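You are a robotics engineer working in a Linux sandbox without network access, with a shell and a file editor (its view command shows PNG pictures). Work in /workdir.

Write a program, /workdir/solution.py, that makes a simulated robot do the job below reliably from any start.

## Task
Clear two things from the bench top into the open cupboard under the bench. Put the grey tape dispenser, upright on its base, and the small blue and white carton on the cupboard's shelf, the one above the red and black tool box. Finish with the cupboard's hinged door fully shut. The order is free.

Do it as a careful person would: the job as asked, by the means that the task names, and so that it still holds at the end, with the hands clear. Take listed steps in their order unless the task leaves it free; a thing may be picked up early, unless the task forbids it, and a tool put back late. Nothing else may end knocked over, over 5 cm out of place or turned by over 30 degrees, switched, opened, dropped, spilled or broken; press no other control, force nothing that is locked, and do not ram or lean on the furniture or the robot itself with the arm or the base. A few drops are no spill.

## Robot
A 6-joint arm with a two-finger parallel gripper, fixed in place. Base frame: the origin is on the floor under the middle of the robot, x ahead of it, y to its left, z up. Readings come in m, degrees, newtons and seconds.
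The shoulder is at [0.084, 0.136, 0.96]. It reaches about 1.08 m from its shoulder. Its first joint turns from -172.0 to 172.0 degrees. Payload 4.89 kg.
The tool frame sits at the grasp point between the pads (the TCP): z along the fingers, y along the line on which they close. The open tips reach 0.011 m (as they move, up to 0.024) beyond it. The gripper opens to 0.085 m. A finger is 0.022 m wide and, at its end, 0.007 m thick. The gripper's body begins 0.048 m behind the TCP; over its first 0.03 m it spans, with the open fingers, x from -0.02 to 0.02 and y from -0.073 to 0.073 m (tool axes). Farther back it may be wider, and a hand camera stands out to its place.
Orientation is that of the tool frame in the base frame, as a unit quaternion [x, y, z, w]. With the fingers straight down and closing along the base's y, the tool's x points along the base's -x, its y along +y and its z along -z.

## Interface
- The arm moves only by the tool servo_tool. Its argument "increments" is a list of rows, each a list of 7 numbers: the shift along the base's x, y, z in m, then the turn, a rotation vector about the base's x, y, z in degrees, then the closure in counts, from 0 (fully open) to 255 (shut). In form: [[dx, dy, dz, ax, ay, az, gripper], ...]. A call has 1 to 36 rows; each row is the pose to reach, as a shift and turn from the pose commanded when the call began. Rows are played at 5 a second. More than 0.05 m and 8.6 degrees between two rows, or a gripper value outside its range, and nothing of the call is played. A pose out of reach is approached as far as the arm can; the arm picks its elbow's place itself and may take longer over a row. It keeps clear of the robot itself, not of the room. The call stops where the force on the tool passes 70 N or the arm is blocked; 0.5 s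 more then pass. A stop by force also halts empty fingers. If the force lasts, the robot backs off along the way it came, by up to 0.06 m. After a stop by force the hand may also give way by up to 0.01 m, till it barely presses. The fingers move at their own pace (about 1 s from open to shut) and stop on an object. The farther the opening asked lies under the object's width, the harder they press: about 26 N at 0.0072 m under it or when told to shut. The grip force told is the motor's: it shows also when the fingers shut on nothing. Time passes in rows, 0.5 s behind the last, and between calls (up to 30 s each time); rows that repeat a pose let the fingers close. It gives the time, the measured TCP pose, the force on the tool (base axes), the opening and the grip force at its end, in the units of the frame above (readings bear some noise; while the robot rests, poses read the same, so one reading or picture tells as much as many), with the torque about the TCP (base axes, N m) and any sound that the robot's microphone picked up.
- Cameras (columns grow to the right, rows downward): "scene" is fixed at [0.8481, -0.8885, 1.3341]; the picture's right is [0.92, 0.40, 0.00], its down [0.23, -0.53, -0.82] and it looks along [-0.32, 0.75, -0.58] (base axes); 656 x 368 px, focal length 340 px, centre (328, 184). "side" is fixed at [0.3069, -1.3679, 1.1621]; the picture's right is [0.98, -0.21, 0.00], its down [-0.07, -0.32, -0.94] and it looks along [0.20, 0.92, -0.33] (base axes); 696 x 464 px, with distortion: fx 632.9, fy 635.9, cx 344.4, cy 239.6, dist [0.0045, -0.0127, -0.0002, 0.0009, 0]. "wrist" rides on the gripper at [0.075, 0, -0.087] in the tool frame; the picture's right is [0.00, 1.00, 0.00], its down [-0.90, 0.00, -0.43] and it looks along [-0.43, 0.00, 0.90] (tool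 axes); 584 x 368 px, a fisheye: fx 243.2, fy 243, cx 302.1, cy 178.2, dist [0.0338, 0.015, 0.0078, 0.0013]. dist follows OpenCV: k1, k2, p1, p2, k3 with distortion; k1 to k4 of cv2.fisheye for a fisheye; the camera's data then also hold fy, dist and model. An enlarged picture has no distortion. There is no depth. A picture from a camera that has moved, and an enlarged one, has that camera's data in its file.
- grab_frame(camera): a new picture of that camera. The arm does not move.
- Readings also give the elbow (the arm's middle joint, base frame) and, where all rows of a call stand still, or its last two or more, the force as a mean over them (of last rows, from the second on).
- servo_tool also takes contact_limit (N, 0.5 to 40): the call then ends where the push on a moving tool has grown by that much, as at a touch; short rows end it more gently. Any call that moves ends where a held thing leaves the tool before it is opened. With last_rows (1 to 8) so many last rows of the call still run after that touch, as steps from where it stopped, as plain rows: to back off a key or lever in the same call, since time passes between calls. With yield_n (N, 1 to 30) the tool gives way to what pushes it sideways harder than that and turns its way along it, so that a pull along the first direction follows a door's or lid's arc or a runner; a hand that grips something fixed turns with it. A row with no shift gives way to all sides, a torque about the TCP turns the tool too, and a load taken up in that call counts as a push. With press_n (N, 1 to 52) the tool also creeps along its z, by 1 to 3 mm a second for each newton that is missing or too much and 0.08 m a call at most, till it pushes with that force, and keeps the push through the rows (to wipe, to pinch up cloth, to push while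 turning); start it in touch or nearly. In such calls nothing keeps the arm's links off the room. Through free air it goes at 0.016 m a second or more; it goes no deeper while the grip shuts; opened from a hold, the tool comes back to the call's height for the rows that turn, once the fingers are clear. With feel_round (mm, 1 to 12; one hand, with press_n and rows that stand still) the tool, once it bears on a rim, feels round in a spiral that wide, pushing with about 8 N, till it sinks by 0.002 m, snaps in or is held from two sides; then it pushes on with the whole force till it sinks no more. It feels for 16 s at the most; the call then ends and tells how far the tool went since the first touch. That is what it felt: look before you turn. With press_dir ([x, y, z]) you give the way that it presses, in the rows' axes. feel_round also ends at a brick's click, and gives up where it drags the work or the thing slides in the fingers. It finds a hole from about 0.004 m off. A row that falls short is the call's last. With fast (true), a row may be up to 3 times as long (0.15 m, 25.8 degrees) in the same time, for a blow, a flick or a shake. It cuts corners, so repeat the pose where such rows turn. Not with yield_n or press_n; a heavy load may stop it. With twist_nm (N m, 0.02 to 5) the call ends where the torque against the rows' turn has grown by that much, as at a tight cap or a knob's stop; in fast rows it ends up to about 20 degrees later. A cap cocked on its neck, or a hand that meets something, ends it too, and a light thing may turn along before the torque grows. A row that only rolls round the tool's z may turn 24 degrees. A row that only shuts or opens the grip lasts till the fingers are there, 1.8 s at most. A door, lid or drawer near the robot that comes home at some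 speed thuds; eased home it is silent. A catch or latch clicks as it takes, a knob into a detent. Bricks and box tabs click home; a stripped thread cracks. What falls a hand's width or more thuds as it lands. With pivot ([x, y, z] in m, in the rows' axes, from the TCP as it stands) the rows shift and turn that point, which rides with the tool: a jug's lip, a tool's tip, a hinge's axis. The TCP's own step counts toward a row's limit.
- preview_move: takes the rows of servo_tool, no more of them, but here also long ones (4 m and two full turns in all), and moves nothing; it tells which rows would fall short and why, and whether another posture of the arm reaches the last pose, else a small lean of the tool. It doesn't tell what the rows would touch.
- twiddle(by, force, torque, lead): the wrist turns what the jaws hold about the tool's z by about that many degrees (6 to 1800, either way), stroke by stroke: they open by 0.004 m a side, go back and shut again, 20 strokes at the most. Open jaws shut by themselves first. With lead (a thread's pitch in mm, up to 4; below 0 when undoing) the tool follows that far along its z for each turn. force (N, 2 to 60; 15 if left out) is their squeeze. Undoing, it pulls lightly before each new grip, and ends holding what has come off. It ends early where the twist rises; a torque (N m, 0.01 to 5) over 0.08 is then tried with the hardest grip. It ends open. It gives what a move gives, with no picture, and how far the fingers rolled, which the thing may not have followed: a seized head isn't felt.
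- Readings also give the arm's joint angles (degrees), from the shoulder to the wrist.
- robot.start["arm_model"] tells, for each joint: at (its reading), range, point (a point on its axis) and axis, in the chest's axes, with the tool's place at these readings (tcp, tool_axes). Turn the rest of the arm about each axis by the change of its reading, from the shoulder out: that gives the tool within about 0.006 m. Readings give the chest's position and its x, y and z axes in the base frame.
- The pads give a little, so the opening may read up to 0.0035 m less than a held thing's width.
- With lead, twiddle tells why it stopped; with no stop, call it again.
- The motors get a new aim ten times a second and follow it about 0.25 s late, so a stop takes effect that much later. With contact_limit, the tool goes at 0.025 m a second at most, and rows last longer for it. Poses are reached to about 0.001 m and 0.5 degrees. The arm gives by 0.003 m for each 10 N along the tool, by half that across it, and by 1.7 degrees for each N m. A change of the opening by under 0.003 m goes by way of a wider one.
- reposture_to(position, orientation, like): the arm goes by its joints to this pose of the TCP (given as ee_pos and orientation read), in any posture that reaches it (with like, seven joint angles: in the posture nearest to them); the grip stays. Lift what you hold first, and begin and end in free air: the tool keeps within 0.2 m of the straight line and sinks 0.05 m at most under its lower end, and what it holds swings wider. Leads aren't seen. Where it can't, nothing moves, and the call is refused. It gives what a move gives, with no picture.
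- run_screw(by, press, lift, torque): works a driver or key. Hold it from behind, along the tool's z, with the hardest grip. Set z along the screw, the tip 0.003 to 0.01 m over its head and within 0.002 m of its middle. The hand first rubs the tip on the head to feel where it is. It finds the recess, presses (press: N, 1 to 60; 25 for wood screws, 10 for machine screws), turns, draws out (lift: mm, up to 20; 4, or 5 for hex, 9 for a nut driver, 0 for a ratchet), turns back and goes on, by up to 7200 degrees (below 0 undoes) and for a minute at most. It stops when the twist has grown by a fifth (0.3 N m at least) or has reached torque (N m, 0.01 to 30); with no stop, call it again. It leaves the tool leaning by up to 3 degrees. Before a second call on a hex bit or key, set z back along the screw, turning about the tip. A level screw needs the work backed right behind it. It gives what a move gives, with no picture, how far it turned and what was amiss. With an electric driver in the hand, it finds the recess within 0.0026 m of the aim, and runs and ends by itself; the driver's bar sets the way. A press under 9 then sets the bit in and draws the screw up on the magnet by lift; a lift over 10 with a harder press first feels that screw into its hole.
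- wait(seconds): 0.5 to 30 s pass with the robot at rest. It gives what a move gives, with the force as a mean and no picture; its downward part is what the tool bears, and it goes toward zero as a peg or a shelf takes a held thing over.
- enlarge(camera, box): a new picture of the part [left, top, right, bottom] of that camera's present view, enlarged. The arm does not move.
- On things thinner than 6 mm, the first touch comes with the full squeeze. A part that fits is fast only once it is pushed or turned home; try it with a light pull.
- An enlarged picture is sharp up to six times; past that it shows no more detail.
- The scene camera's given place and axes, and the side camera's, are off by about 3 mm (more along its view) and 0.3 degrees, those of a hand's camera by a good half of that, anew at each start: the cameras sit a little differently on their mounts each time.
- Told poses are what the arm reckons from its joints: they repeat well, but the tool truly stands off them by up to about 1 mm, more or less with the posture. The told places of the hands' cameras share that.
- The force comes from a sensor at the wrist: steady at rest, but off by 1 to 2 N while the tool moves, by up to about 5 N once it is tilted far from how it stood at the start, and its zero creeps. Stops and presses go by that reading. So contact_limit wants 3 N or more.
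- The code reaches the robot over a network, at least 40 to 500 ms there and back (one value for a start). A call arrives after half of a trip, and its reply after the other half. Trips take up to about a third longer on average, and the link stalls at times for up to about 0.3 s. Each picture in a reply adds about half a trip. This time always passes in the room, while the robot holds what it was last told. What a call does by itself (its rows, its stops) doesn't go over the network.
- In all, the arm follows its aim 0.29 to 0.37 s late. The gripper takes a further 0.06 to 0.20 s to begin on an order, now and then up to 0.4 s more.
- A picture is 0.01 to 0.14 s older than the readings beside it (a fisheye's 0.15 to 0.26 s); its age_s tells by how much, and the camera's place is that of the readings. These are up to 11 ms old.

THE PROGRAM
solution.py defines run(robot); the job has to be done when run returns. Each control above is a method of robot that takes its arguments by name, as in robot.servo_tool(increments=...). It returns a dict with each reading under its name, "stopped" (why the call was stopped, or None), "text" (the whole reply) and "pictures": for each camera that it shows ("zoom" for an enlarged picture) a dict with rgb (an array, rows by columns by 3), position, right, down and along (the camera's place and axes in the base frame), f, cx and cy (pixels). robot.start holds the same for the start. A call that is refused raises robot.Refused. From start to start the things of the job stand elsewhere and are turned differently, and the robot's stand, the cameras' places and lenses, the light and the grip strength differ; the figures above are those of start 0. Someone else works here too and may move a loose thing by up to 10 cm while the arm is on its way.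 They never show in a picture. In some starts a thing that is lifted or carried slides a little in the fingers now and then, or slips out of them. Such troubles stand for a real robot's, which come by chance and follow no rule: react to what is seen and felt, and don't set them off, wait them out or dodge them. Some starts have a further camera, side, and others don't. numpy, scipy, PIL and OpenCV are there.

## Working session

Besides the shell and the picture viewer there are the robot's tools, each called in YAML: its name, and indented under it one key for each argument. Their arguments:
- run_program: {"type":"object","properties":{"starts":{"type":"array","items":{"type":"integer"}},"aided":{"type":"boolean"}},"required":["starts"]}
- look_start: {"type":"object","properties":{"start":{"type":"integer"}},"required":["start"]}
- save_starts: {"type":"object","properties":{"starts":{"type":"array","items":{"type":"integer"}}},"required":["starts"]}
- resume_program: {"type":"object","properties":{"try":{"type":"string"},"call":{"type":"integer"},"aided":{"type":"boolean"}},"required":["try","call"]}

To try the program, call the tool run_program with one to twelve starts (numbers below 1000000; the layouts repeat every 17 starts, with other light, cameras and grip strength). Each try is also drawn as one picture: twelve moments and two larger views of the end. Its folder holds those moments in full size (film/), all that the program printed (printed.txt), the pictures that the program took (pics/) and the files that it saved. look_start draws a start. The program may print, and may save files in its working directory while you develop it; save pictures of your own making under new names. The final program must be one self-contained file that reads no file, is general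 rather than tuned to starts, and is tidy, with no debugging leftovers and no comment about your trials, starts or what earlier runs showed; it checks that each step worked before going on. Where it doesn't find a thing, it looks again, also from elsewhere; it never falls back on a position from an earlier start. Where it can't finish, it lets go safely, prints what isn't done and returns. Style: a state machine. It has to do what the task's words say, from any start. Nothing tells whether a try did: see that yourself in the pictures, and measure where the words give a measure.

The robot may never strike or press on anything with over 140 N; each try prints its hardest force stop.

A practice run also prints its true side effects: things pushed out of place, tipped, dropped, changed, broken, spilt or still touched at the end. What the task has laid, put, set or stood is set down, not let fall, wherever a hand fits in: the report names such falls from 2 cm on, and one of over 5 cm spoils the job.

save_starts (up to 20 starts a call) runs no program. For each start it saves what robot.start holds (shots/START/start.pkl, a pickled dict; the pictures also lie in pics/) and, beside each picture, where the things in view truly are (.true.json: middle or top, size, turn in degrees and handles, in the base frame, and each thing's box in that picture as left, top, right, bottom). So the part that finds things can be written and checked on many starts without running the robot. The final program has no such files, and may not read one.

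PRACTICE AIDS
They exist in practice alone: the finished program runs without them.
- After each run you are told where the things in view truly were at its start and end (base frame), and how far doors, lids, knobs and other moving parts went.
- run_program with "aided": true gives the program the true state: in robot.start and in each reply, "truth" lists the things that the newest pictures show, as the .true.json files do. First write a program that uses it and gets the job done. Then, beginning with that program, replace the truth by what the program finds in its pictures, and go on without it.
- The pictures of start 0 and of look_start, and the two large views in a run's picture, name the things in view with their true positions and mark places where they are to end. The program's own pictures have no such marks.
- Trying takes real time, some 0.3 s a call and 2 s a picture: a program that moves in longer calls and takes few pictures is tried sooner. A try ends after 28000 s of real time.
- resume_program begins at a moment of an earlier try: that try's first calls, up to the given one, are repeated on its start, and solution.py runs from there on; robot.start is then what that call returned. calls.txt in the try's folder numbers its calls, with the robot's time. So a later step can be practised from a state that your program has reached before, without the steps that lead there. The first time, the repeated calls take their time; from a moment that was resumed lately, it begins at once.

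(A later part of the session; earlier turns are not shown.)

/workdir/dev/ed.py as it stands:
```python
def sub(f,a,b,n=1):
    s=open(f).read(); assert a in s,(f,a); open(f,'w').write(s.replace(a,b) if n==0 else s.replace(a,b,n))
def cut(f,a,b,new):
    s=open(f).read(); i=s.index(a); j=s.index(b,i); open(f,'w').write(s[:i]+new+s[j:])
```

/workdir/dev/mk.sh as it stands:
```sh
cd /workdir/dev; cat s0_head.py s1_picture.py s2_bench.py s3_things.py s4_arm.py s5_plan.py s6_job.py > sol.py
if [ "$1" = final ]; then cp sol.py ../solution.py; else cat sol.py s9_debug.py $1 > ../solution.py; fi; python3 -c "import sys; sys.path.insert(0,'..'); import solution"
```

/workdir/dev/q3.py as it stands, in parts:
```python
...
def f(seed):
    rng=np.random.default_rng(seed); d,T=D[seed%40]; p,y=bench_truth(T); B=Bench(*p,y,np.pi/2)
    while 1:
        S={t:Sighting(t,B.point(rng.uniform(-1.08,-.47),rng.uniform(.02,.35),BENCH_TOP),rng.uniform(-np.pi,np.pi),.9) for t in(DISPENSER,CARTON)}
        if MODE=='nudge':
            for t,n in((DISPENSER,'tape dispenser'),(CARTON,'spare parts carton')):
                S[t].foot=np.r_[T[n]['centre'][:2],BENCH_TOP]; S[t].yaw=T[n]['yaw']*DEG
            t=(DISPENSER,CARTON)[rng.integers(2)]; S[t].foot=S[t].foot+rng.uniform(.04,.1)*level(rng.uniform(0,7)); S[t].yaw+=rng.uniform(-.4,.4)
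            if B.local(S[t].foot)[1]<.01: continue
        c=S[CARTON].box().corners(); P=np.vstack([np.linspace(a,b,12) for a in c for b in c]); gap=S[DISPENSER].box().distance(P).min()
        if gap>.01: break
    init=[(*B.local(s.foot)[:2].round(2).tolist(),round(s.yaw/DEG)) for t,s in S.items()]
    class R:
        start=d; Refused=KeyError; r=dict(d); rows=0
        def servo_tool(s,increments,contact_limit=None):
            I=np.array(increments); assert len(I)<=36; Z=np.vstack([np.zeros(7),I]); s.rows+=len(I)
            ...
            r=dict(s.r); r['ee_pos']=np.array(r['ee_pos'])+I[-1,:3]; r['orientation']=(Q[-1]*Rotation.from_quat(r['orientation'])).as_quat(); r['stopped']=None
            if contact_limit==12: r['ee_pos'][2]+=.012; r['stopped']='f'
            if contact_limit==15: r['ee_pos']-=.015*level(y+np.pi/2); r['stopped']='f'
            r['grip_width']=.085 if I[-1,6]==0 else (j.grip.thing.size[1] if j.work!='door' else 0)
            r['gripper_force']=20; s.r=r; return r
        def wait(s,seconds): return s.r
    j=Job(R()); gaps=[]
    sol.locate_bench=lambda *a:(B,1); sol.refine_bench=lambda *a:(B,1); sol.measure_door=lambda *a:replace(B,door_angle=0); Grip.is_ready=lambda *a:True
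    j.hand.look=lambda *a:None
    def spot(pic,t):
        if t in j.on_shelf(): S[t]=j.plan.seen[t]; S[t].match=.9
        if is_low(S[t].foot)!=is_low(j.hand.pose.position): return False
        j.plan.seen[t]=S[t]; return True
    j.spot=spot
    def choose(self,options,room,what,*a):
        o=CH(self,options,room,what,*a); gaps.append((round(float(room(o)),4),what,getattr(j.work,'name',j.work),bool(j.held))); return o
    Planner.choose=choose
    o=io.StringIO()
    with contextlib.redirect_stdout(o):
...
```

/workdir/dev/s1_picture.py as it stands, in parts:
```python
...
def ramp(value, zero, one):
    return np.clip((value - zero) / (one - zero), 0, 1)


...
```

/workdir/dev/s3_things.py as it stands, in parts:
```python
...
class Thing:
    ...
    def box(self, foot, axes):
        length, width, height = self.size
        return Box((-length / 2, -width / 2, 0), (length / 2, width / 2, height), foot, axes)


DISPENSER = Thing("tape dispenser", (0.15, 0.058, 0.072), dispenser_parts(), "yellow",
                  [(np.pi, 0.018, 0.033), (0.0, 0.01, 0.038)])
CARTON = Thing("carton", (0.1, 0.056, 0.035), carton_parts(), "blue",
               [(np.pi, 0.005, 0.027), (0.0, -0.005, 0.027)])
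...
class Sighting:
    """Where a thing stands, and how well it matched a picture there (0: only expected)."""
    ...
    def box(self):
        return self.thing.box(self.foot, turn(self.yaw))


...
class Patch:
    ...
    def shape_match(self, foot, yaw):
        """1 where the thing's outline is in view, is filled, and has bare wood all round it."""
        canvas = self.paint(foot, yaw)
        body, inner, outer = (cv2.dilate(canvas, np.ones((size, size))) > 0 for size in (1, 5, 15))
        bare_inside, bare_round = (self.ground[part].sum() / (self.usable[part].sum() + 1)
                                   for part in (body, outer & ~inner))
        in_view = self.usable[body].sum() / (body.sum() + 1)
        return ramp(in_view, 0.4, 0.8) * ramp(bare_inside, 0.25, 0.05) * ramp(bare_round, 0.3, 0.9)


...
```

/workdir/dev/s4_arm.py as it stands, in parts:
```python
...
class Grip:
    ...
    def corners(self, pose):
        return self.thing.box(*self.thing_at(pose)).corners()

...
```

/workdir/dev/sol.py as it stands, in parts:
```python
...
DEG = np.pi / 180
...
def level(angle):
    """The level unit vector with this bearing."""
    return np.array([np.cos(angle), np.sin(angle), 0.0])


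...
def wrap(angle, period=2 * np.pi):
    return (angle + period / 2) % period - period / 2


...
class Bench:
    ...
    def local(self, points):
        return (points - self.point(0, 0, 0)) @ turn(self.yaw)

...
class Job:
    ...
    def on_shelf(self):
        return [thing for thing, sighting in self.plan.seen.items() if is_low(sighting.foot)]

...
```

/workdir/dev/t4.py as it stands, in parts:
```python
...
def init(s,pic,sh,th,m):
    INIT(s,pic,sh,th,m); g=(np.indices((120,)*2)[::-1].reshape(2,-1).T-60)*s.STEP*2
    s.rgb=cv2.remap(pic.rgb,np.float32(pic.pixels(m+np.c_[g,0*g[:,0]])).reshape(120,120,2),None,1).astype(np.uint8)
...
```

```bash
cd /workdir/dev; python3 - <<'E'
from ed import *
sub('s3_things.py',"for size in (1, 5, 15))","for size in (1, 7, 17))")
sub('s3_things.py',"ramp(in_view, 0.4, 0.8) * ramp(bare_inside, 0.25, 0.05) * ramp(bare_round, 0.3, 0.9)","ramp(in_view, 0.5, 0.9) * ramp(bare_inside, 0.3, 0.08) * ramp(bare_round, 0.3, 0.9)")
sub('q3.py',"j.hand.look=lambda *a:None","j.hand.look=lambda *a:type('P',(),{'leave_out':lambda *a:None})()")
sub('q3.py',"        if t in j.on_shelf(): S[t]=j.plan.seen[t]; S[t].match=.9\n","""        if t in j.on_shelf():
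            S[t]=j.plan.seen[t]; S[t].match=.9
            if MODE=='shelf' and len(init)==2:
                while 1:
                    n=Sighting(t,S[t].foot+rng.uniform(.03,.1)*level(rng.uniform(0,7)),S[t].yaw+rng.uniform(-.4,.4),.9); L=B.local(n.box().corners())
                    if L[:,1].min()>.04 and L[:,0].max()<-.02 and L[:,0].min()>-.46: break
                S[t]=n; init.append((t.name[:4],*B.local(n.foot)[:2].round(2).tolist(),round(wrap(n.yaw-y,np.pi)/DEG)))
""")
sub('q3.py',"        if MODE=='nudge':","        if MODE in('nudge','shelf'):")
sub('q3.py',"            t=(DISPENSER,CARTON)[rng.integers(2)];","            if MODE=='nudge': t=(DISPENSER,CARTON)[rng.integers(2)];")
E
bash mk.sh; timeout 500 python3 q3.py shelf 'range(200)' | cut -c1-260 | tail -16
```

```text
116 ['Done.'] (0.0069, 'a place on the shelf', 'carton', True) 897 0.129 [(-0.64, 0.19, 64), (-0.88, 0.24, -6), ('tape', -0.23, 0.16, 75)]
32 ['Done.'] (0.0111, 'a place on the shelf', 'carton', True) 791 0.077 [(-0.62, 0.13, 102), (-0.8, 0.2, 33), ('tape', -0.21, 0.2, -88)]
78 ['Done.'] (0.0114, 'a place on the shelf', 'carton', True) 864 0.238 [(-0.58, 0.02, -57), (-0.91, 0.19, 68), ('tape', -0.23, 0.16, -86)]
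33 ['Done.'] (0.0115, 'a place on the shelf', 'carton', True) 856 0.098 [(-0.69, 0.13, -142), (-0.87, 0.09, -48), ('tape', -0.22, 0.2, 69)]
131 ['Done.'] (0.0117, 'a place on the shelf', 'carton', True) 1016 0.149 [(-0.69, 0.07, 130), (-0.88, 0.27, -145), ('tape', -0.08, 0.16, -81)]
8 ['Done.'] (0.0119, 'a place on the shelf', 'carton', True) 905 0.097 [(-0.76, 0.16, -97), (-0.94, 0.1, -173), ('tape', -0.23, 0.14, 72)]
29 ['Done.'] (0.012, 'a place on the shelf', 'carton', True) 879 0.033 [(-0.59, 0.08, -35), (-0.75, 0.13, 93), ('tape', -0.22, 0.14, 68)]
88 ['Done.'] (0.012, 'a place on the shelf', 'carton', True) 903 0.097 [(-0.76, 0.16, -97), (-0.94, 0.1, -173), ('tape', -0.21, 0.16, 77)]
0 ['Done.'] (0.0121, 'a grasp', 'carton', False) 797 0.116 [(-0.63, 0.21, 43), (-0.83, 0.14, -19), ('tape', -0.1, 0.13, -88)]
1 ['Done.'] (0.0121, 'a grasp', 'carton', False) 913 0.176 [(-0.63, 0.14, -143), (-0.87, 0.16, 39), ('tape', -0.14, 0.15, -88)]
2 ['Done.'] (0.0121, 'a grasp', 'carton', False) 896 0.129 [(-0.64, 0.19, 64), (-0.88, 0.24, -6), ('tape', -0.15, 0.19, 80)]
3 ['Done.'] (0.0121, 'a grasp', 'carton', False) 952 0.224 [(-0.62, 0.22, 128), (-0.91, 0.05, 71), ('tape', -0.19, 0.22, -79)]
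4 ['Done.'] (0.0121, 'a grasp', 'carton', False) 861 0.238 [(-0.58, 0.02, -57), (-0.91, 0.19, 68), ('tape', -0.21, 0.23, -73)]
5 ['Done.'] (0.0121, 'a grasp', 'carton', False) 790 0.295 [(-0.59, 0.17, -133), (-0.97, 0.09, -64), ('tape', -0.14, 0.21, 69)]
200 [ 771.   860.5 1028. ]
```

```bash
cd /workdir/dev; timeout 570 python3 t4.py '008*' '009*' '010*' '012*' '013*' | cut -c1-220; awk 'length>100' sol.py; python3 -m pyflakes sol.py 2>&1 | head
```

```text
tape dispenser 152 match [0.56 0.62 0.72 0.85] err [[2.2, 4.2, 6.0], [0.4, 1.1, 2.8]] ft p2 [0.65 0.81]
   low 013/49#6 0.76 0.56 colour,shape [0.74 0.76] d 0.4 
   low 013/49#4 0.76 0.57 colour,shape [0.74 0.77] d 0.4 
   low 013/49#14 0.408 0.61 colour,shape [0.61 1.  ] d 0.6 
   low 013/49#15 0.408 0.62 colour,shape [0.62 1.  ] d 0.8 
   false 013/50#5 0.76 0.34 colour,shape [0.52 0.66] d 1.0 
   false 009/4#5 0.76 0.32 colour,shape [0.52 0.62] d 1.1 
   false 013/50#10 0.76 0.25 colour,shape [0.52 0.47] d 1.0 
   false 013/51#5 0.76 0.19 colour,shape [0.54 0.36] d 0.5 
carton 182 match [0.77 0.78 0.84 0.93] err [[2.0, 3.6, 4.8], [0.4, 1.2, 1.6]] ft p2 [0.79 0.94]
   low 013/50#4 0.76 0.77 colour,shape [0.77 1.  ] d 0.5 
   low 013/50#12 0.76 0.77 colour,shape [0.77 1.  ] d 0.5 
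   low 013/50#9 0.76 0.78 colour,shape [0.78 1.  ] d 0.5 
   low 008/0#5 0.76 0.78 colour,shape [0.91 0.86] d 0.9 
   false 010/16#9 0.76 0.42 colour,shape [0.5  0.85] d 0.6 
   false 010/16#12 0.76 0.42 colour,shape [0.5  0.84] d 0.6 
   false 013/46#8 0.76 0.42 colour,shape [0.49 0.86] d 0.6 
   false 013/46#4 0.76 0.42 colour,shape [0.49 0.86] d 0.6 
python3.13: No module named pyflakes
```

run_program:
  starts: [52,53,54,55,56,57]
  aided: true

```text
start 52: the program ran to its end; ended at 266 s after 89 calls; force stops 0; side effects: none; picture: runs/014_start52/film.png
truly, at the start (base frame, m): tape dispenser middle [0.558, 0.371, 0.796], turned -143.0 degrees; bench cupboard shelf top [0.894, 0.152, 0.408], turned -45.0 degrees; spare parts carton middle [0.411, 0.554, 0.777], turned 39.0 degrees; bench cupboard door middle [0.732, -0.337, 0.408], turned to 90.0 degrees (shut 0.0, open 110.0)
truly, at the end (base frame, m): tape dispenser middle [0.901, 0.057, 0.444], turned -135.0 degrees; bench cupboard shelf top [0.894, 0.152, 0.408], turned -45.0 degrees; spare parts carton middle [0.793, 0.162, 0.425], turned 46.0 degrees; bench cupboard door middle [0.745, 0.003, 0.408], turned to -0.0 degrees (shut 0.0, open 110.0); charging cable middle [0.746, 0.232, 0.763]
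truly, parts that move: bench cupboard door turns from 0 (shut) to 110 (open) degrees: 90 at the start, -0 to 90 on the way, -0 at the end; warming plate key slides from 0 (shut) to 2 (open) mm: -0 at the start, -0 to -0 on the way, -0 at the end; right tool box catch turns from 0 (shut) to 100 (open) degrees: 0 at the start, 0 to 0 on the way, 0 at the end; tool box lid turns from 0 (shut) to 105 (open) degrees: -0 at the start, -0 to -0 on the way, -0 at the end; left tool box catch turns from 0 (shut) to 100 (open) degrees: 0 at the start, 0 to 0 on the way, 0 at the end; pedal bin lid turns from 0 (shut) to 94 (open) degrees: -0 at the start, -0 to -0 on the way, -0 at the end
Done.

start 53: the program ran to its end; ended at 385 s after 144 calls; force stops 0; side effects: none; picture: runs/014_start53/film.png
truly, at the start (base frame, m): tape dispenser middle [0.658, 0.414, 0.796], turned 64.0 degrees; bench cupboard shelf top [0.965, 0.152, 0.408], turned -45.0 degrees; spare parts carton middle [0.529, 0.621, 0.777], turned -6.0 degrees; bench cupboard door middle [0.803, -0.337, 0.408], turned to 90.0 degrees (shut 0.0, open 110.0)
truly, at the end (base frame, m): tape dispenser middle [0.866, 0.164, 0.444], turned -135.0 degrees; spare parts carton middle [0.972, 0.057, 0.425], turned -135.0 degrees; bench cupboard door middle [0.815, 0.004, 0.408], turned to -0.0 degrees (shut 0.0, open 110.0); charging cable middle [0.816, 0.232, 0.763]
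truly, parts that move: bench cupboard door turns from 0 (shut) to 110 (open) degrees: 90 at the start, -0 to 90 on the way, -0 at the end; warming plate key slides from 0 (shut) to 2 (open) mm: -0 at the start, -0 to -0 on the way, -0 at the end; tool box lid turns from 0 (shut) to 105 (open) degrees: -0 at the start, -0 to -0 on the way, -0 at the end; pedal bin lid turns from 0 (shut) to 94 (open) degrees: -0 at the start, -0 to -0 on the way, -0 at the end
APPROACH: the tape dispenser is not where it was
SET_DOWN: something is in the way in the cupboard
CARRY: the carton slipped
CARRY: the carton slipped
Done.

start 54: the program ran to its end; ended at 283 s after 92 calls; force stops 0; side effects: none; picture: runs/014_start54/film.png
truly, at the start (base frame, m): tape dispenser middle [0.623, 0.347, 0.796], turned 128.0 degrees; bench cupboard shelf top [0.894, 0.081, 0.408], turned -45.0 degrees; spare parts carton middle [0.303, 0.434, 0.777], turned 71.0 degrees; bench cupboard door middle [0.732, -0.408, 0.408], turned to 90.0 degrees (shut 0.0, open 110.0)
truly, at the end (base frame, m): tape dispenser middle [0.9, -0.011, 0.444], turned -135.0 degrees; bench cupboard shelf top [0.894, 0.081, 0.408], turned -45.0 degrees; spare parts carton middle [0.794, 0.094, 0.425], turned -135.0 degrees; bench cupboard door middle [0.745, -0.067, 0.408], turned to -0.0 degrees (shut 0.0, open 110.0); charging cable middle [0.746, 0.161, 0.763]
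truly, parts that move: bench cupboard door turns from 0 (shut) to 110 (open) degrees: 90 at the start, -0 to 90 on the way, -0 at the end; warming plate key slides from 0 (shut) to 2 (open) mm: -0 at the start, -0 to -0 on the way, -0 at the end; tool box lid turns from 0 (shut) to 105 (open) degrees: -0 at the start, -0 to -0 on the way, -0 at the end; left tool box catch turns from 0 (shut) to 100 (open) degrees: 0 at the start, 0 to 0 on the way, 0 at the end; pedal bin lid turns from 0 (shut) to 94 (open) degrees: -0 at the start, -0 to -0 on the way, -0 at the end
Done.

start 55: the program ran to its end; ended at 342 s after 129 calls; force stops 0; side effects: tape dispenser on the floor; tape dispenser was dropped, not set down; picture: runs/014_start55/film.png
truly, at the start (base frame, m): tape dispenser middle [0.514, 0.175, 0.796], turned -57.0 degrees; bench cupboard shelf top [0.894, 0.081, 0.408], turned -45.0 degrees; spare parts carton middle [0.399, 0.53, 0.777], turned 68.0 degrees; bench cupboard door middle [0.732, -0.408, 0.408], turned to 90.0 degrees (shut 0.0, open 110.0); charging plug middle [0.709, 0.243, 0.763], turned -45.0 degrees; charging cable middle [0.746, 0.161, 0.763]; phone with a flat battery middle [0.75, 0.382, 0.764], turned 135.0 degrees
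truly, at the end (base frame, m): tape dispenser middle [0.726, -0.262, 0.036], turned 57.0 degrees; spare parts carton middle [0.9, -0.014, 0.425], turned -135.0 degrees; bench cupboard door middle [0.745, -0.067, 0.408], turned to -0.0 degrees (shut 0.0, open 110.0); charging cable middle [0.746, 0.161, 0.763]
truly, parts that move: bench cupboard door turns from 0 (shut) to 110 (open) degrees: 90 at the start, -0 to 90 on the way, -0 at the end; warming plate key slides from 0 (shut) to 2 (open) mm: -0 at the start, -0 to -0 on the way, -0 at the end; right tool box catch turns from 0 (shut) to 100 (open) degrees: 0 at the start, 0 to 0 on the way, 0 at the end; tool box lid turns from 0 (shut) to 105 (open) degrees: -0 at the start, -0 to -0 on the way, -0 at the end; left tool box catch turns from 0 (shut) to 100 (open) degrees: 0 at the start, 0 to 0 on the way, 0 at the end; pedal bin lid turns from 0 (shut) to 94 (open) degrees: -0 at the start, -0 to -0 on the way, -0 at the end
SET_DOWN: something is in the way in the cupboard
SET_DOWN: something is in the way in the cupboard
PUT_BACK: the tape dispenser slipped
GRASP: the carton is not between the fingers
FIND_THINGS: no room for a grasp
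FIND_THINGS: no room for a grasp
Not done: the tape dispenser is not seen standing on the shelf

start 56: the program ran to its end; ended at 240 s after 85 calls; force stops 0; side effects: none; picture: runs/014_start56/film.png
truly, at the start (base frame, m): tape dispenser middle [0.612, 0.363, 0.796], turned -133.0 degrees; bench cupboard shelf top [0.894, 0.152, 0.408], turned -45.0 degrees; spare parts carton middle [0.287, 0.573, 0.777], turned -64.0 degrees; bench cupboard door middle [0.732, -0.337, 0.408], turned to 90.0 degrees (shut 0.0, open 110.0); charging cable middle [0.746, 0.232, 0.763]
truly, at the end (base frame, m): tape dispenser middle [0.897, 0.058, 0.444], turned -135.0 degrees; bench cupboard shelf top [0.894, 0.152, 0.408], turned -45.0 degrees; spare parts carton middle [0.791, 0.163, 0.425], turned -135.0 degrees; bench cupboard door middle [0.745, 0.004, 0.408], turned to -0.0 degrees (shut 0.0, open 110.0); charging cable middle [0.746, 0.232, 0.763]
truly, parts that move: bench cupboard door turns from 0 (shut) to 110 (open) degrees: 90 at the start, -0 to 90 on the way, -0 at the end; warming plate key slides from 0 (shut) to 2 (open) mm: -0 at the start, -0 to -0 on the way, -0 at the end; tool box lid turns from 0 (shut) to 105 (open) degrees: -0 at the start, -0 to -0 on the way, -0 at the end; left tool box catch turns from 0 (shut) to 100 (open) degrees: 0 at the start, 0 to 0 on the way, 0 at the end; pedal bin lid turns from 0 (shut) to 94 (open) degrees: -0 at the start, -0 to -0 on the way, -0 at the end
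Done.

start 57: the program ran to its end; ended at 242 s after 84 calls; force stops 0; side effects: none; picture: runs/014_start57/film.png
truly, at the start (base frame, m): tape dispenser middle [0.621, 0.384, 0.796], turned -114.0 degrees; bench cupboard shelf top [0.93, 0.117, 0.408], turned -45.0 degrees; spare parts carton middle [0.438, 0.577, 0.777], turned -44.0 degrees; bench cupboard door middle [0.768, -0.372, 0.408], turned to 90.0 degrees (shut 0.0, open 110.0); charging cable middle [0.781, 0.197, 0.763]; charging plug middle [0.744, 0.278, 0.763], turned -45.0 degrees
truly, at the end (base frame, m): tape dispenser middle [0.937, 0.023, 0.444], turned -135.0 degrees; spare parts carton middle [0.83, 0.127, 0.425], turned -135.0 degrees; bench cupboard door middle [0.78, -0.032, 0.408], turned to -0.0 degrees (shut 0.0, open 110.0); charging cable middle [0.781, 0.197, 0.763]
truly, parts that move: bench cupboard door turns from 0 (shut) to 110 (open) degrees: 90 at the start, -0 to 90 on the way, -0 at the end; warming plate key slides from 0 (shut) to 2 (open) mm: -0 at the start, -0 to -0 on the way, -0 at the end; right tool box catch turns from 0 (shut) to 100 (open) degrees: 0 at the start, 0 to 0 on the way, 0 at the end; tool box lid turns from 0 (shut) to 105 (open) degrees: -0 at the start, -0 to -0 on the way, -0 at the end; left tool box catch turns from 0 (shut) to 100 (open) degrees: 0 at the start, 0 to 0 on the way, 0 at the end; pedal bin lid turns from 0 (shut) to 94 (open) degrees: -0 at the start, -0 to -0 on the way, -0 at the end
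Done.
```

```bash
cd /workdir/runs; cut -c1-240 014_start55/log.txt | head -150
```

```text
FIND_BENCH
  2 pic#0  <tape [0.514, 0.175, 0.796] yaw -57.0 tilt 0> <spar [0.399, 0.53, 0.777] yaw 68.0 tilt 0>
  4 pic#1 
   = locate_bench 0.9085 -0.2441 -44.91 door 89.8 0.98
  5 t11.5 r33  [ 0.428 -0.301  1.02 ] F[-0.1, -1.0, -0.3] w0.0852 g0.0   
  7 pic#2 
  8 t16.2 r14  [ 0.711 -0.16   1.02 ] F[-0.4, -0.7, -0.1] w0.0852 g0.1   
  10 pic#3 
   = refine_bench 0.9100 -0.2424 -45.12 door 89.4 0.69
FIND_THINGS
  11 t28.3 r23  [0.415 0.354 1.04 ] F[0.0, -1.2, -0.2] w0.0852 g0.0   
  13 pic#4 
   = find_thing tape dispenser [0.515 0.177 0.76 ] yaw -57.1 match 0.00
   = find_thing carton [0.399 0.533 0.76 ] yaw 68.2 match 0.94
  14 t34.5 r9  [0.564 0.219 1.   ] F[-0.6, -0.8, -0.4] w0.0852 g0.0   
  16 pic#5 
   = find_thing tape dispenser [0.514 0.176 0.76 ] yaw -57.2 match 0.83
APPROACH
  17 t42.0 r23  [0.561 0.103 0.9  ] F[-0.7, -0.3, 0.7] w0.0852 g0.0   
  18 t43.4 r3  [0.561 0.103 0.866] F[-0.5, 0.0, 0.4] w0.0852 g0.0   
  20 pic#6 
   = find_thing tape dispenser [0.515 0.174 0.76 ] yaw -57.1 match 0.88
   = find_thing None
GRASP
  21 t47.0 r3  [0.561 0.101 0.866] F[-0.5, -0.1, 0.3] w0.0852 g0.0   
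  22 t51.8 r20 8 [0.524 0.158 0.793] F[-0.8, -0.7, 0.5] w0.0852 g0.1    <tape rel [20  0  3] tilt 0 yaw 1 z 0.76>
  24 pic#7  <tape rel [20  0  3] tilt 0 yaw 1 z 0.76>
   = is_ready True
  25 t56.1 r8  [0.524 0.159 0.793] F[-0.6, 0.9, 0.4] w0.0588 g44.2    <tape rel [19  0  3] tilt 0 yaw 0 z 0.76>
LIFT
  26 t58.6 r9  [0.525 0.158 0.858] F[-0.8, -0.3, -6.0] w0.0588 g43.6    <tape rel [19  0  3] tilt 0 yaw 0 z 0.825>
CARRY
  27 t64.1 r23  [0.74  0.012 0.858] F[-0.8, -1.6, -6.8] w0.058 g39.5    <tape rel [20  0 -5] tilt 7 yaw -0 z 0.808>
  28 t67.6 r14  [ 0.663 -0.192  0.858] F[-0.3, -1.6, -6.2] w0.058 g39.2    <tape rel [ 19   0 -16] tilt 11 yaw 0 z 0.793>
  29 t72.0 r18  [ 0.663 -0.193  0.538] F[-0.4, -1.6, -5.8] w0.058 g39.8    <tape rel [ 19   1 -21] tilt 13 yaw 0 z 0.465>
  30 t74.7 r9  [ 0.788 -0.124  0.516] F[-0.5, -1.6, -6.1] w0.058 g39.4    <tape rel [ 19   0 -25] tilt 15 yaw -0 z 0.437>
SET_DOWN
  31 t78.4 r20 10 [ 0.829 -0.082  0.49 ] F[-0.1, -1.9, -6.3] w0.058 g39.5 stopped in row 16: the force on the tool changed by as much    <tape rel [ 17   0 -30] tilt 13 yaw 0 z 0.409>
!! Setback('something is in the way in the cupboard')
RECOVER
  33 t82.5 r9  [ 0.788 -0.124  0.517] F[-0.2, -1.0, -6.4] w0.058 g39.7    <tape rel [ 16   0 -33] tilt 17 yaw 0 z 0.428>
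CARRY
  34 t85.1 r9  [ 0.682 -0.018  0.516] F[-0.2, -2.0, -6.1] w0.058 g39.3    <tape rel [ 16   0 -32] tilt 17 yaw 0 z 0.427>
SET_DOWN
  35 t88.3 r20 10 [0.716 0.016 0.494] F[-0.3, -1.4, -6.1] w0.058 g39.7 stopped in row 13: the force on the tool changed by as much    <tape rel [ 17   0 -32] tilt 14 yaw 0 z 0.409>
!! Setback('something is in the way in the cupboard')
RECOVER
  37 t92.3 r8  [ 0.682 -0.017  0.515] F[0.0, -1.3, -6.0] w0.058 g39.6    <tape rel [ 17   0 -32] tilt 14 yaw -0 z 0.43>
PUT_BACK
  38 t95.3 r11  [ 0.662 -0.192  0.538] F[-0.4, -0.9, -6.5] w0.058 g39.7    <tape rel [ 16   0 -34] tilt 17 yaw -0 z 0.447>
  39 t99.7 r18  [ 0.662 -0.192  0.858] F[-0.3, -1.0, -6.1] w0.058 g39.7    <tape rel [ 16   0 -35] tilt 17 yaw -0 z 0.767>
  40 t101.9 r14  [ 0.697 -0.104  0.86 ] F[-0.7, -0.6, -1.0] w0.0204 g0.9 stopped in row 9: the held thing left the tool; the commande thud  <tape [0.804, -0.174, 0.125] yaw 30.0 tilt 52>
!! Setback('the tape dispenser slipped')
RECOVER
  42 t105.8 r8  [ 0.696 -0.106  0.861] F[-0.4, -0.8, -0.7] w0.0852 g0.0    <tape [0.726, -0.262, 0.036] yaw 57.0 tilt 0>
FIND_THINGS
  43 t107.2 r3  [ 0.697 -0.106  0.9  ] F[-0.6, -1.4, -0.8] w0.0852 g0.0   
  44 t112.2 r21  [0.415 0.354 1.04 ] F[-0.4, -0.9, 0.0] w0.0852 g0.0   
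  46 pic#8 
   = find_thing None
   = find_thing carton [0.399 0.533 0.76 ] yaw 67.9 match 0.94
  47 t118.3 r9  [0.563 0.219 0.999] F[-0.2, -1.0, 0.3] w0.0852 g0.0   
  49 pic#9 
   = find_thing tape dispenser [0.961 0.31  0.76 ] yaw 137.9 match 0.51
APPROACH
  50 t125.6 r24  [0.496 0.41  0.95 ] F[-0.4, -0.4, 0.7] w0.0852 g0.0   
  51 t131.1 r24  [0.427 0.601 0.9  ] F[0.2, 0.7, 0.9] w0.0852 g0.0   
  52 t132.5 r3  [0.427 0.602 0.86 ] F[0.5, 1.0, 1.0] w0.0852 g0.1   
  54 pic#10 
   = find_thing tape dispenser [0.622 0.52  0.76 ] yaw -47.9 match 0.05
   = find_thing carton [0.4  0.53 0.76] yaw 68.1 match 0.97
GRASP
  55 t136.6 r3  [0.427 0.597 0.86 ] F[0.6, 1.3, 0.4] w0.0852 g0.1   
  56 t141.3 r20 8 [0.402 0.534 0.788] F[0.5, 1.1, 1.9] w0.0852 g0.2    <spar rel [ 66  26 -11] tilt 0 yaw 2 z 0.76>
  58 pic#11  <spar rel [ 66  26 -10] tilt 0 yaw 2 z 0.76>
   = is_ready False
!! Setback('the carton is not between the fingers')
RECOVER
  60 t146.5 r8  [0.402 0.534 0.787] F[0.9, 1.0, 1.7] w0.0852 g0.5    <spar rel [ 66  26 -10] tilt 0 yaw 2 z 0.76>
  61 t149.7 r12  [0.427 0.597 0.86 ] F[0.2, 0.6, 0.9] w0.0852 g0.0    <spar [0.4, 0.463, 0.777] yaw 70.0 tilt 0>
FIND_THINGS
  62 t151.2 r3  [0.427 0.597 0.899] F[0.3, 0.7, 1.2] w0.0852 g0.1   
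  63 t157.2 r26  [0.421 0.476 0.97 ] F[-0.4, 0.3, 0.0] w0.0852 g0.2   
  64 t163.1 r26  [0.415 0.353 1.04 ] F[-0.4, -0.4, -0.2] w0.0852 g0.1   
  66 pic#12 
   = find_thing None
   = find_thing carton [0.401 0.465 0.76 ] yaw 70.1 match 0.96
  67 t169.2 r9  [0.564 0.219 1.   ] F[-0.2, -1.2, -0.5] w0.0852 g0.1   
  69 pic#13 
   = find_thing tape dispenser [0.961 0.31  0.76 ] yaw 139.0 match 0.53
APPROACH
  70 t177.1 r25  [0.495 0.376 0.95 ] F[0.0, 0.2, 0.5] w0.0852 g0.1   
  71 t182.8 r25  [0.425 0.534 0.9  ] F[0.4, 0.8, 1.1] w0.0852 g0.1   
  72 t184.2 r3  [0.425 0.534 0.86 ] F[0.5, 0.9, 1.2] w0.0852 g0.0   
  74 pic#14 
   = find_thing None
   = find_thing carton [0.401 0.463 0.76 ] yaw 70.0 match 0.97
GRASP
  75 t187.4 r3  [0.426 0.532 0.86 ] F[0.1, 0.7, 1.1] w0.0852 g0.0   
  76 t192.4 r21 8 [0.403 0.467 0.787] F[0.6, 0.7, 1.2] w0.0852 g0.1    <spar rel [  5  -1 -10] tilt 0 yaw 0 z 0.76>
  78 pic#15  <spar rel [  5  -1 -10] tilt 0 yaw 0 z 0.76>
   = is_ready True
  79 t196.0 r8  [0.403 0.467 0.787] F[0.5, 0.4, 4.6] w0.0548 g41.8    <spar rel [  4   0 -10] tilt 0 yaw 0 z 0.76>
LIFT
  80 t199.2 r12  [0.402 0.467 0.888] F[0.4, 0.8, -0.1] w0.0548 g41.5    <spar rel [  4   0 -10] tilt 0 yaw 0 z 0.86>
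CARRY
  81 t205.4 r27  [0.573 0.24  0.889] F[-0.6, 0.1, -0.2] w0.0548 g41.1    <spar rel [  5   0 -10] tilt 0 yaw -0 z 0.861>
  82 t211.6 r27  [0.74  0.012 0.89 ] F[0.3, -1.3, -1.0] w0.0548 g41.3    <spar rel [ 5  1 -9] tilt 0 yaw 0 z 0.862>
  83 t215.2 r14  [ 0.663 -0.192  0.889] F[0.2, -1.2, -0.9] w0.0548 g41.6    <spar rel [  5   0 -10] tilt 0 yaw 0 z 0.861>
  84 t219.9 r20  [ 0.663 -0.192  0.538] F[-0.3, -1.4, -0.1] w0.0548 g41.5    <spar rel [  4   0 -10] tilt 0 yaw 0 z 0.51>
  85 t222.9 r11  [ 0.796 -0.115  0.51 ] F[-0.9, -1.9, -0.9] w0.0548 g41.7    <spar rel [  5  -1 -10] tilt 0 yaw 0 z 0.482>
SET_DOWN
  86 t227.7 r20 10 [ 0.861 -0.051  0.471] F[0.1, -1.7, -1.1] w0.0548 g41.2    <spar rel [  4   0 -10] tilt 0 yaw 0 z 0.443>
  87 t230.6 r11 10 [ 0.897 -0.016  0.464] F[-0.2, -1.9, -1.0] w0.0548 g41.0    <spar rel [  5   0 -10] tilt 0 yaw 0 z 0.437>
  88 t235.2 r21 12 [ 0.897 -0.017  0.436] F[0.1, -1.4, 1.3] w0.0548 g41.2 stopped in row 20: the force on the tool changed by as much    <spar rel [  4   0 -10] tilt 0 yaw 0 z 0.408>
  89 t237.5 r8  [ 0.897 -0.017  0.435] F[0.0, -1.7, -0.1] w0.0852 g0.2    <spar rel [  4   0 -10] tilt 0 yaw 0 z 0.408>
  90 t239.3 r5  [ 0.897 -0.016  0.464] F[-0.2, -1.6, -0.5] w0.0852 g0.1    <spar rel [  4  -1 -39] tilt 0 yaw 0 z 0.408>
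  91 t241.7 r8  [ 0.861 -0.051  0.471] F[0.0, -1.7, -0.1] w0.0852 g0.0    <spar rel [ 54  -1 -46] tilt 0 yaw 0 z 0.408>
  92 t244.8 r12  [ 0.796 -0.114  0.509] F[0.1, -1.9, -0.3] w0.0852 g0.1   
CHECK_SHELF
  93 t246.6 r5  [ 0.769 -0.045  0.533] F[0.1, -2.2, -0.6] w0.0852 g0.1   
  95 pic#16 
   = find_thing carton [ 0.901 -0.013  0.408] yaw -134.9 match 0.98
FIND_THINGS
  96 t251.1 r9  [ 0.662 -0.192  0.538] F[0.3, -1.8, -0.4] w0.0852 g0.1   
  97 t254.9 r15  [ 0.663 -0.192  0.9  ] F[-0.3, -2.0, -0.8] w0.0852 g0.1   
  98 t260.3 r23  [0.415 0.353 1.04 ] F[0.5, -1.1, -0.3] w0.0852 g0.0   
  100 pic#17 
   = find_thing tape dispenser [0.69  0.448 0.76 ] yaw -43.7 match 0.10
  101 t264.9 r9  [0.563 0.219 1.   ] F[0.2, -0.9, 0.2] w0.0852 g0.0   
  103 pic#18 
   = find_thing tape dispenser [0.961 0.31  0.76 ] yaw 139.0 match 0.54
!! Setback('no room for a grasp')
RECOVER
  105 t270.9 r8  [0.563 0.219 1.   ] F[0.1, -0.8, -0.4] w0.0852 g0.0   
FIND_THINGS
  106 t273.5 r9  [0.415 0.354 1.04 ] F[0.1, -1.4, 0.0] w0.0852 g0.0   
  108 pic#19 
   = find_thing tape dispenser [0.69  0.448 0.76 ] yaw -44.4 match 0.10
  109 t278.3 r9  [0.564 0.219 1.   ] F[-0.1, -1.0, 0.4] w0.0852 g0.1   
  111 pic#20 
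   = find_thing tape dispenser [0.962 0.309 0.76 ] yaw 138.2 match 0.51
!! Setback('no room for a grasp')
RECOVER
  113 t284.3 r8  [0.564 0.219 1.   ] F[0.4, -1.1, -0.2] w0.0852 g0.0   
FIND_THINGS
SHUT_DOOR
  114 t290.5 r27  [ 0.71  -0.505  0.9  ] F[0.2, 0.2, 0.4] w0.0852 g0.0   
  115 t291.9 r3  [ 0.711 -0.506  0.88 ] F[0.4, -0.2, 0.7] w0.0852 g0.1   
  116 t294.2 r8  [ 0.711 -0.506  0.88 ] F[0.2, -0.3, 0.7] w0.0 g36.3   
```

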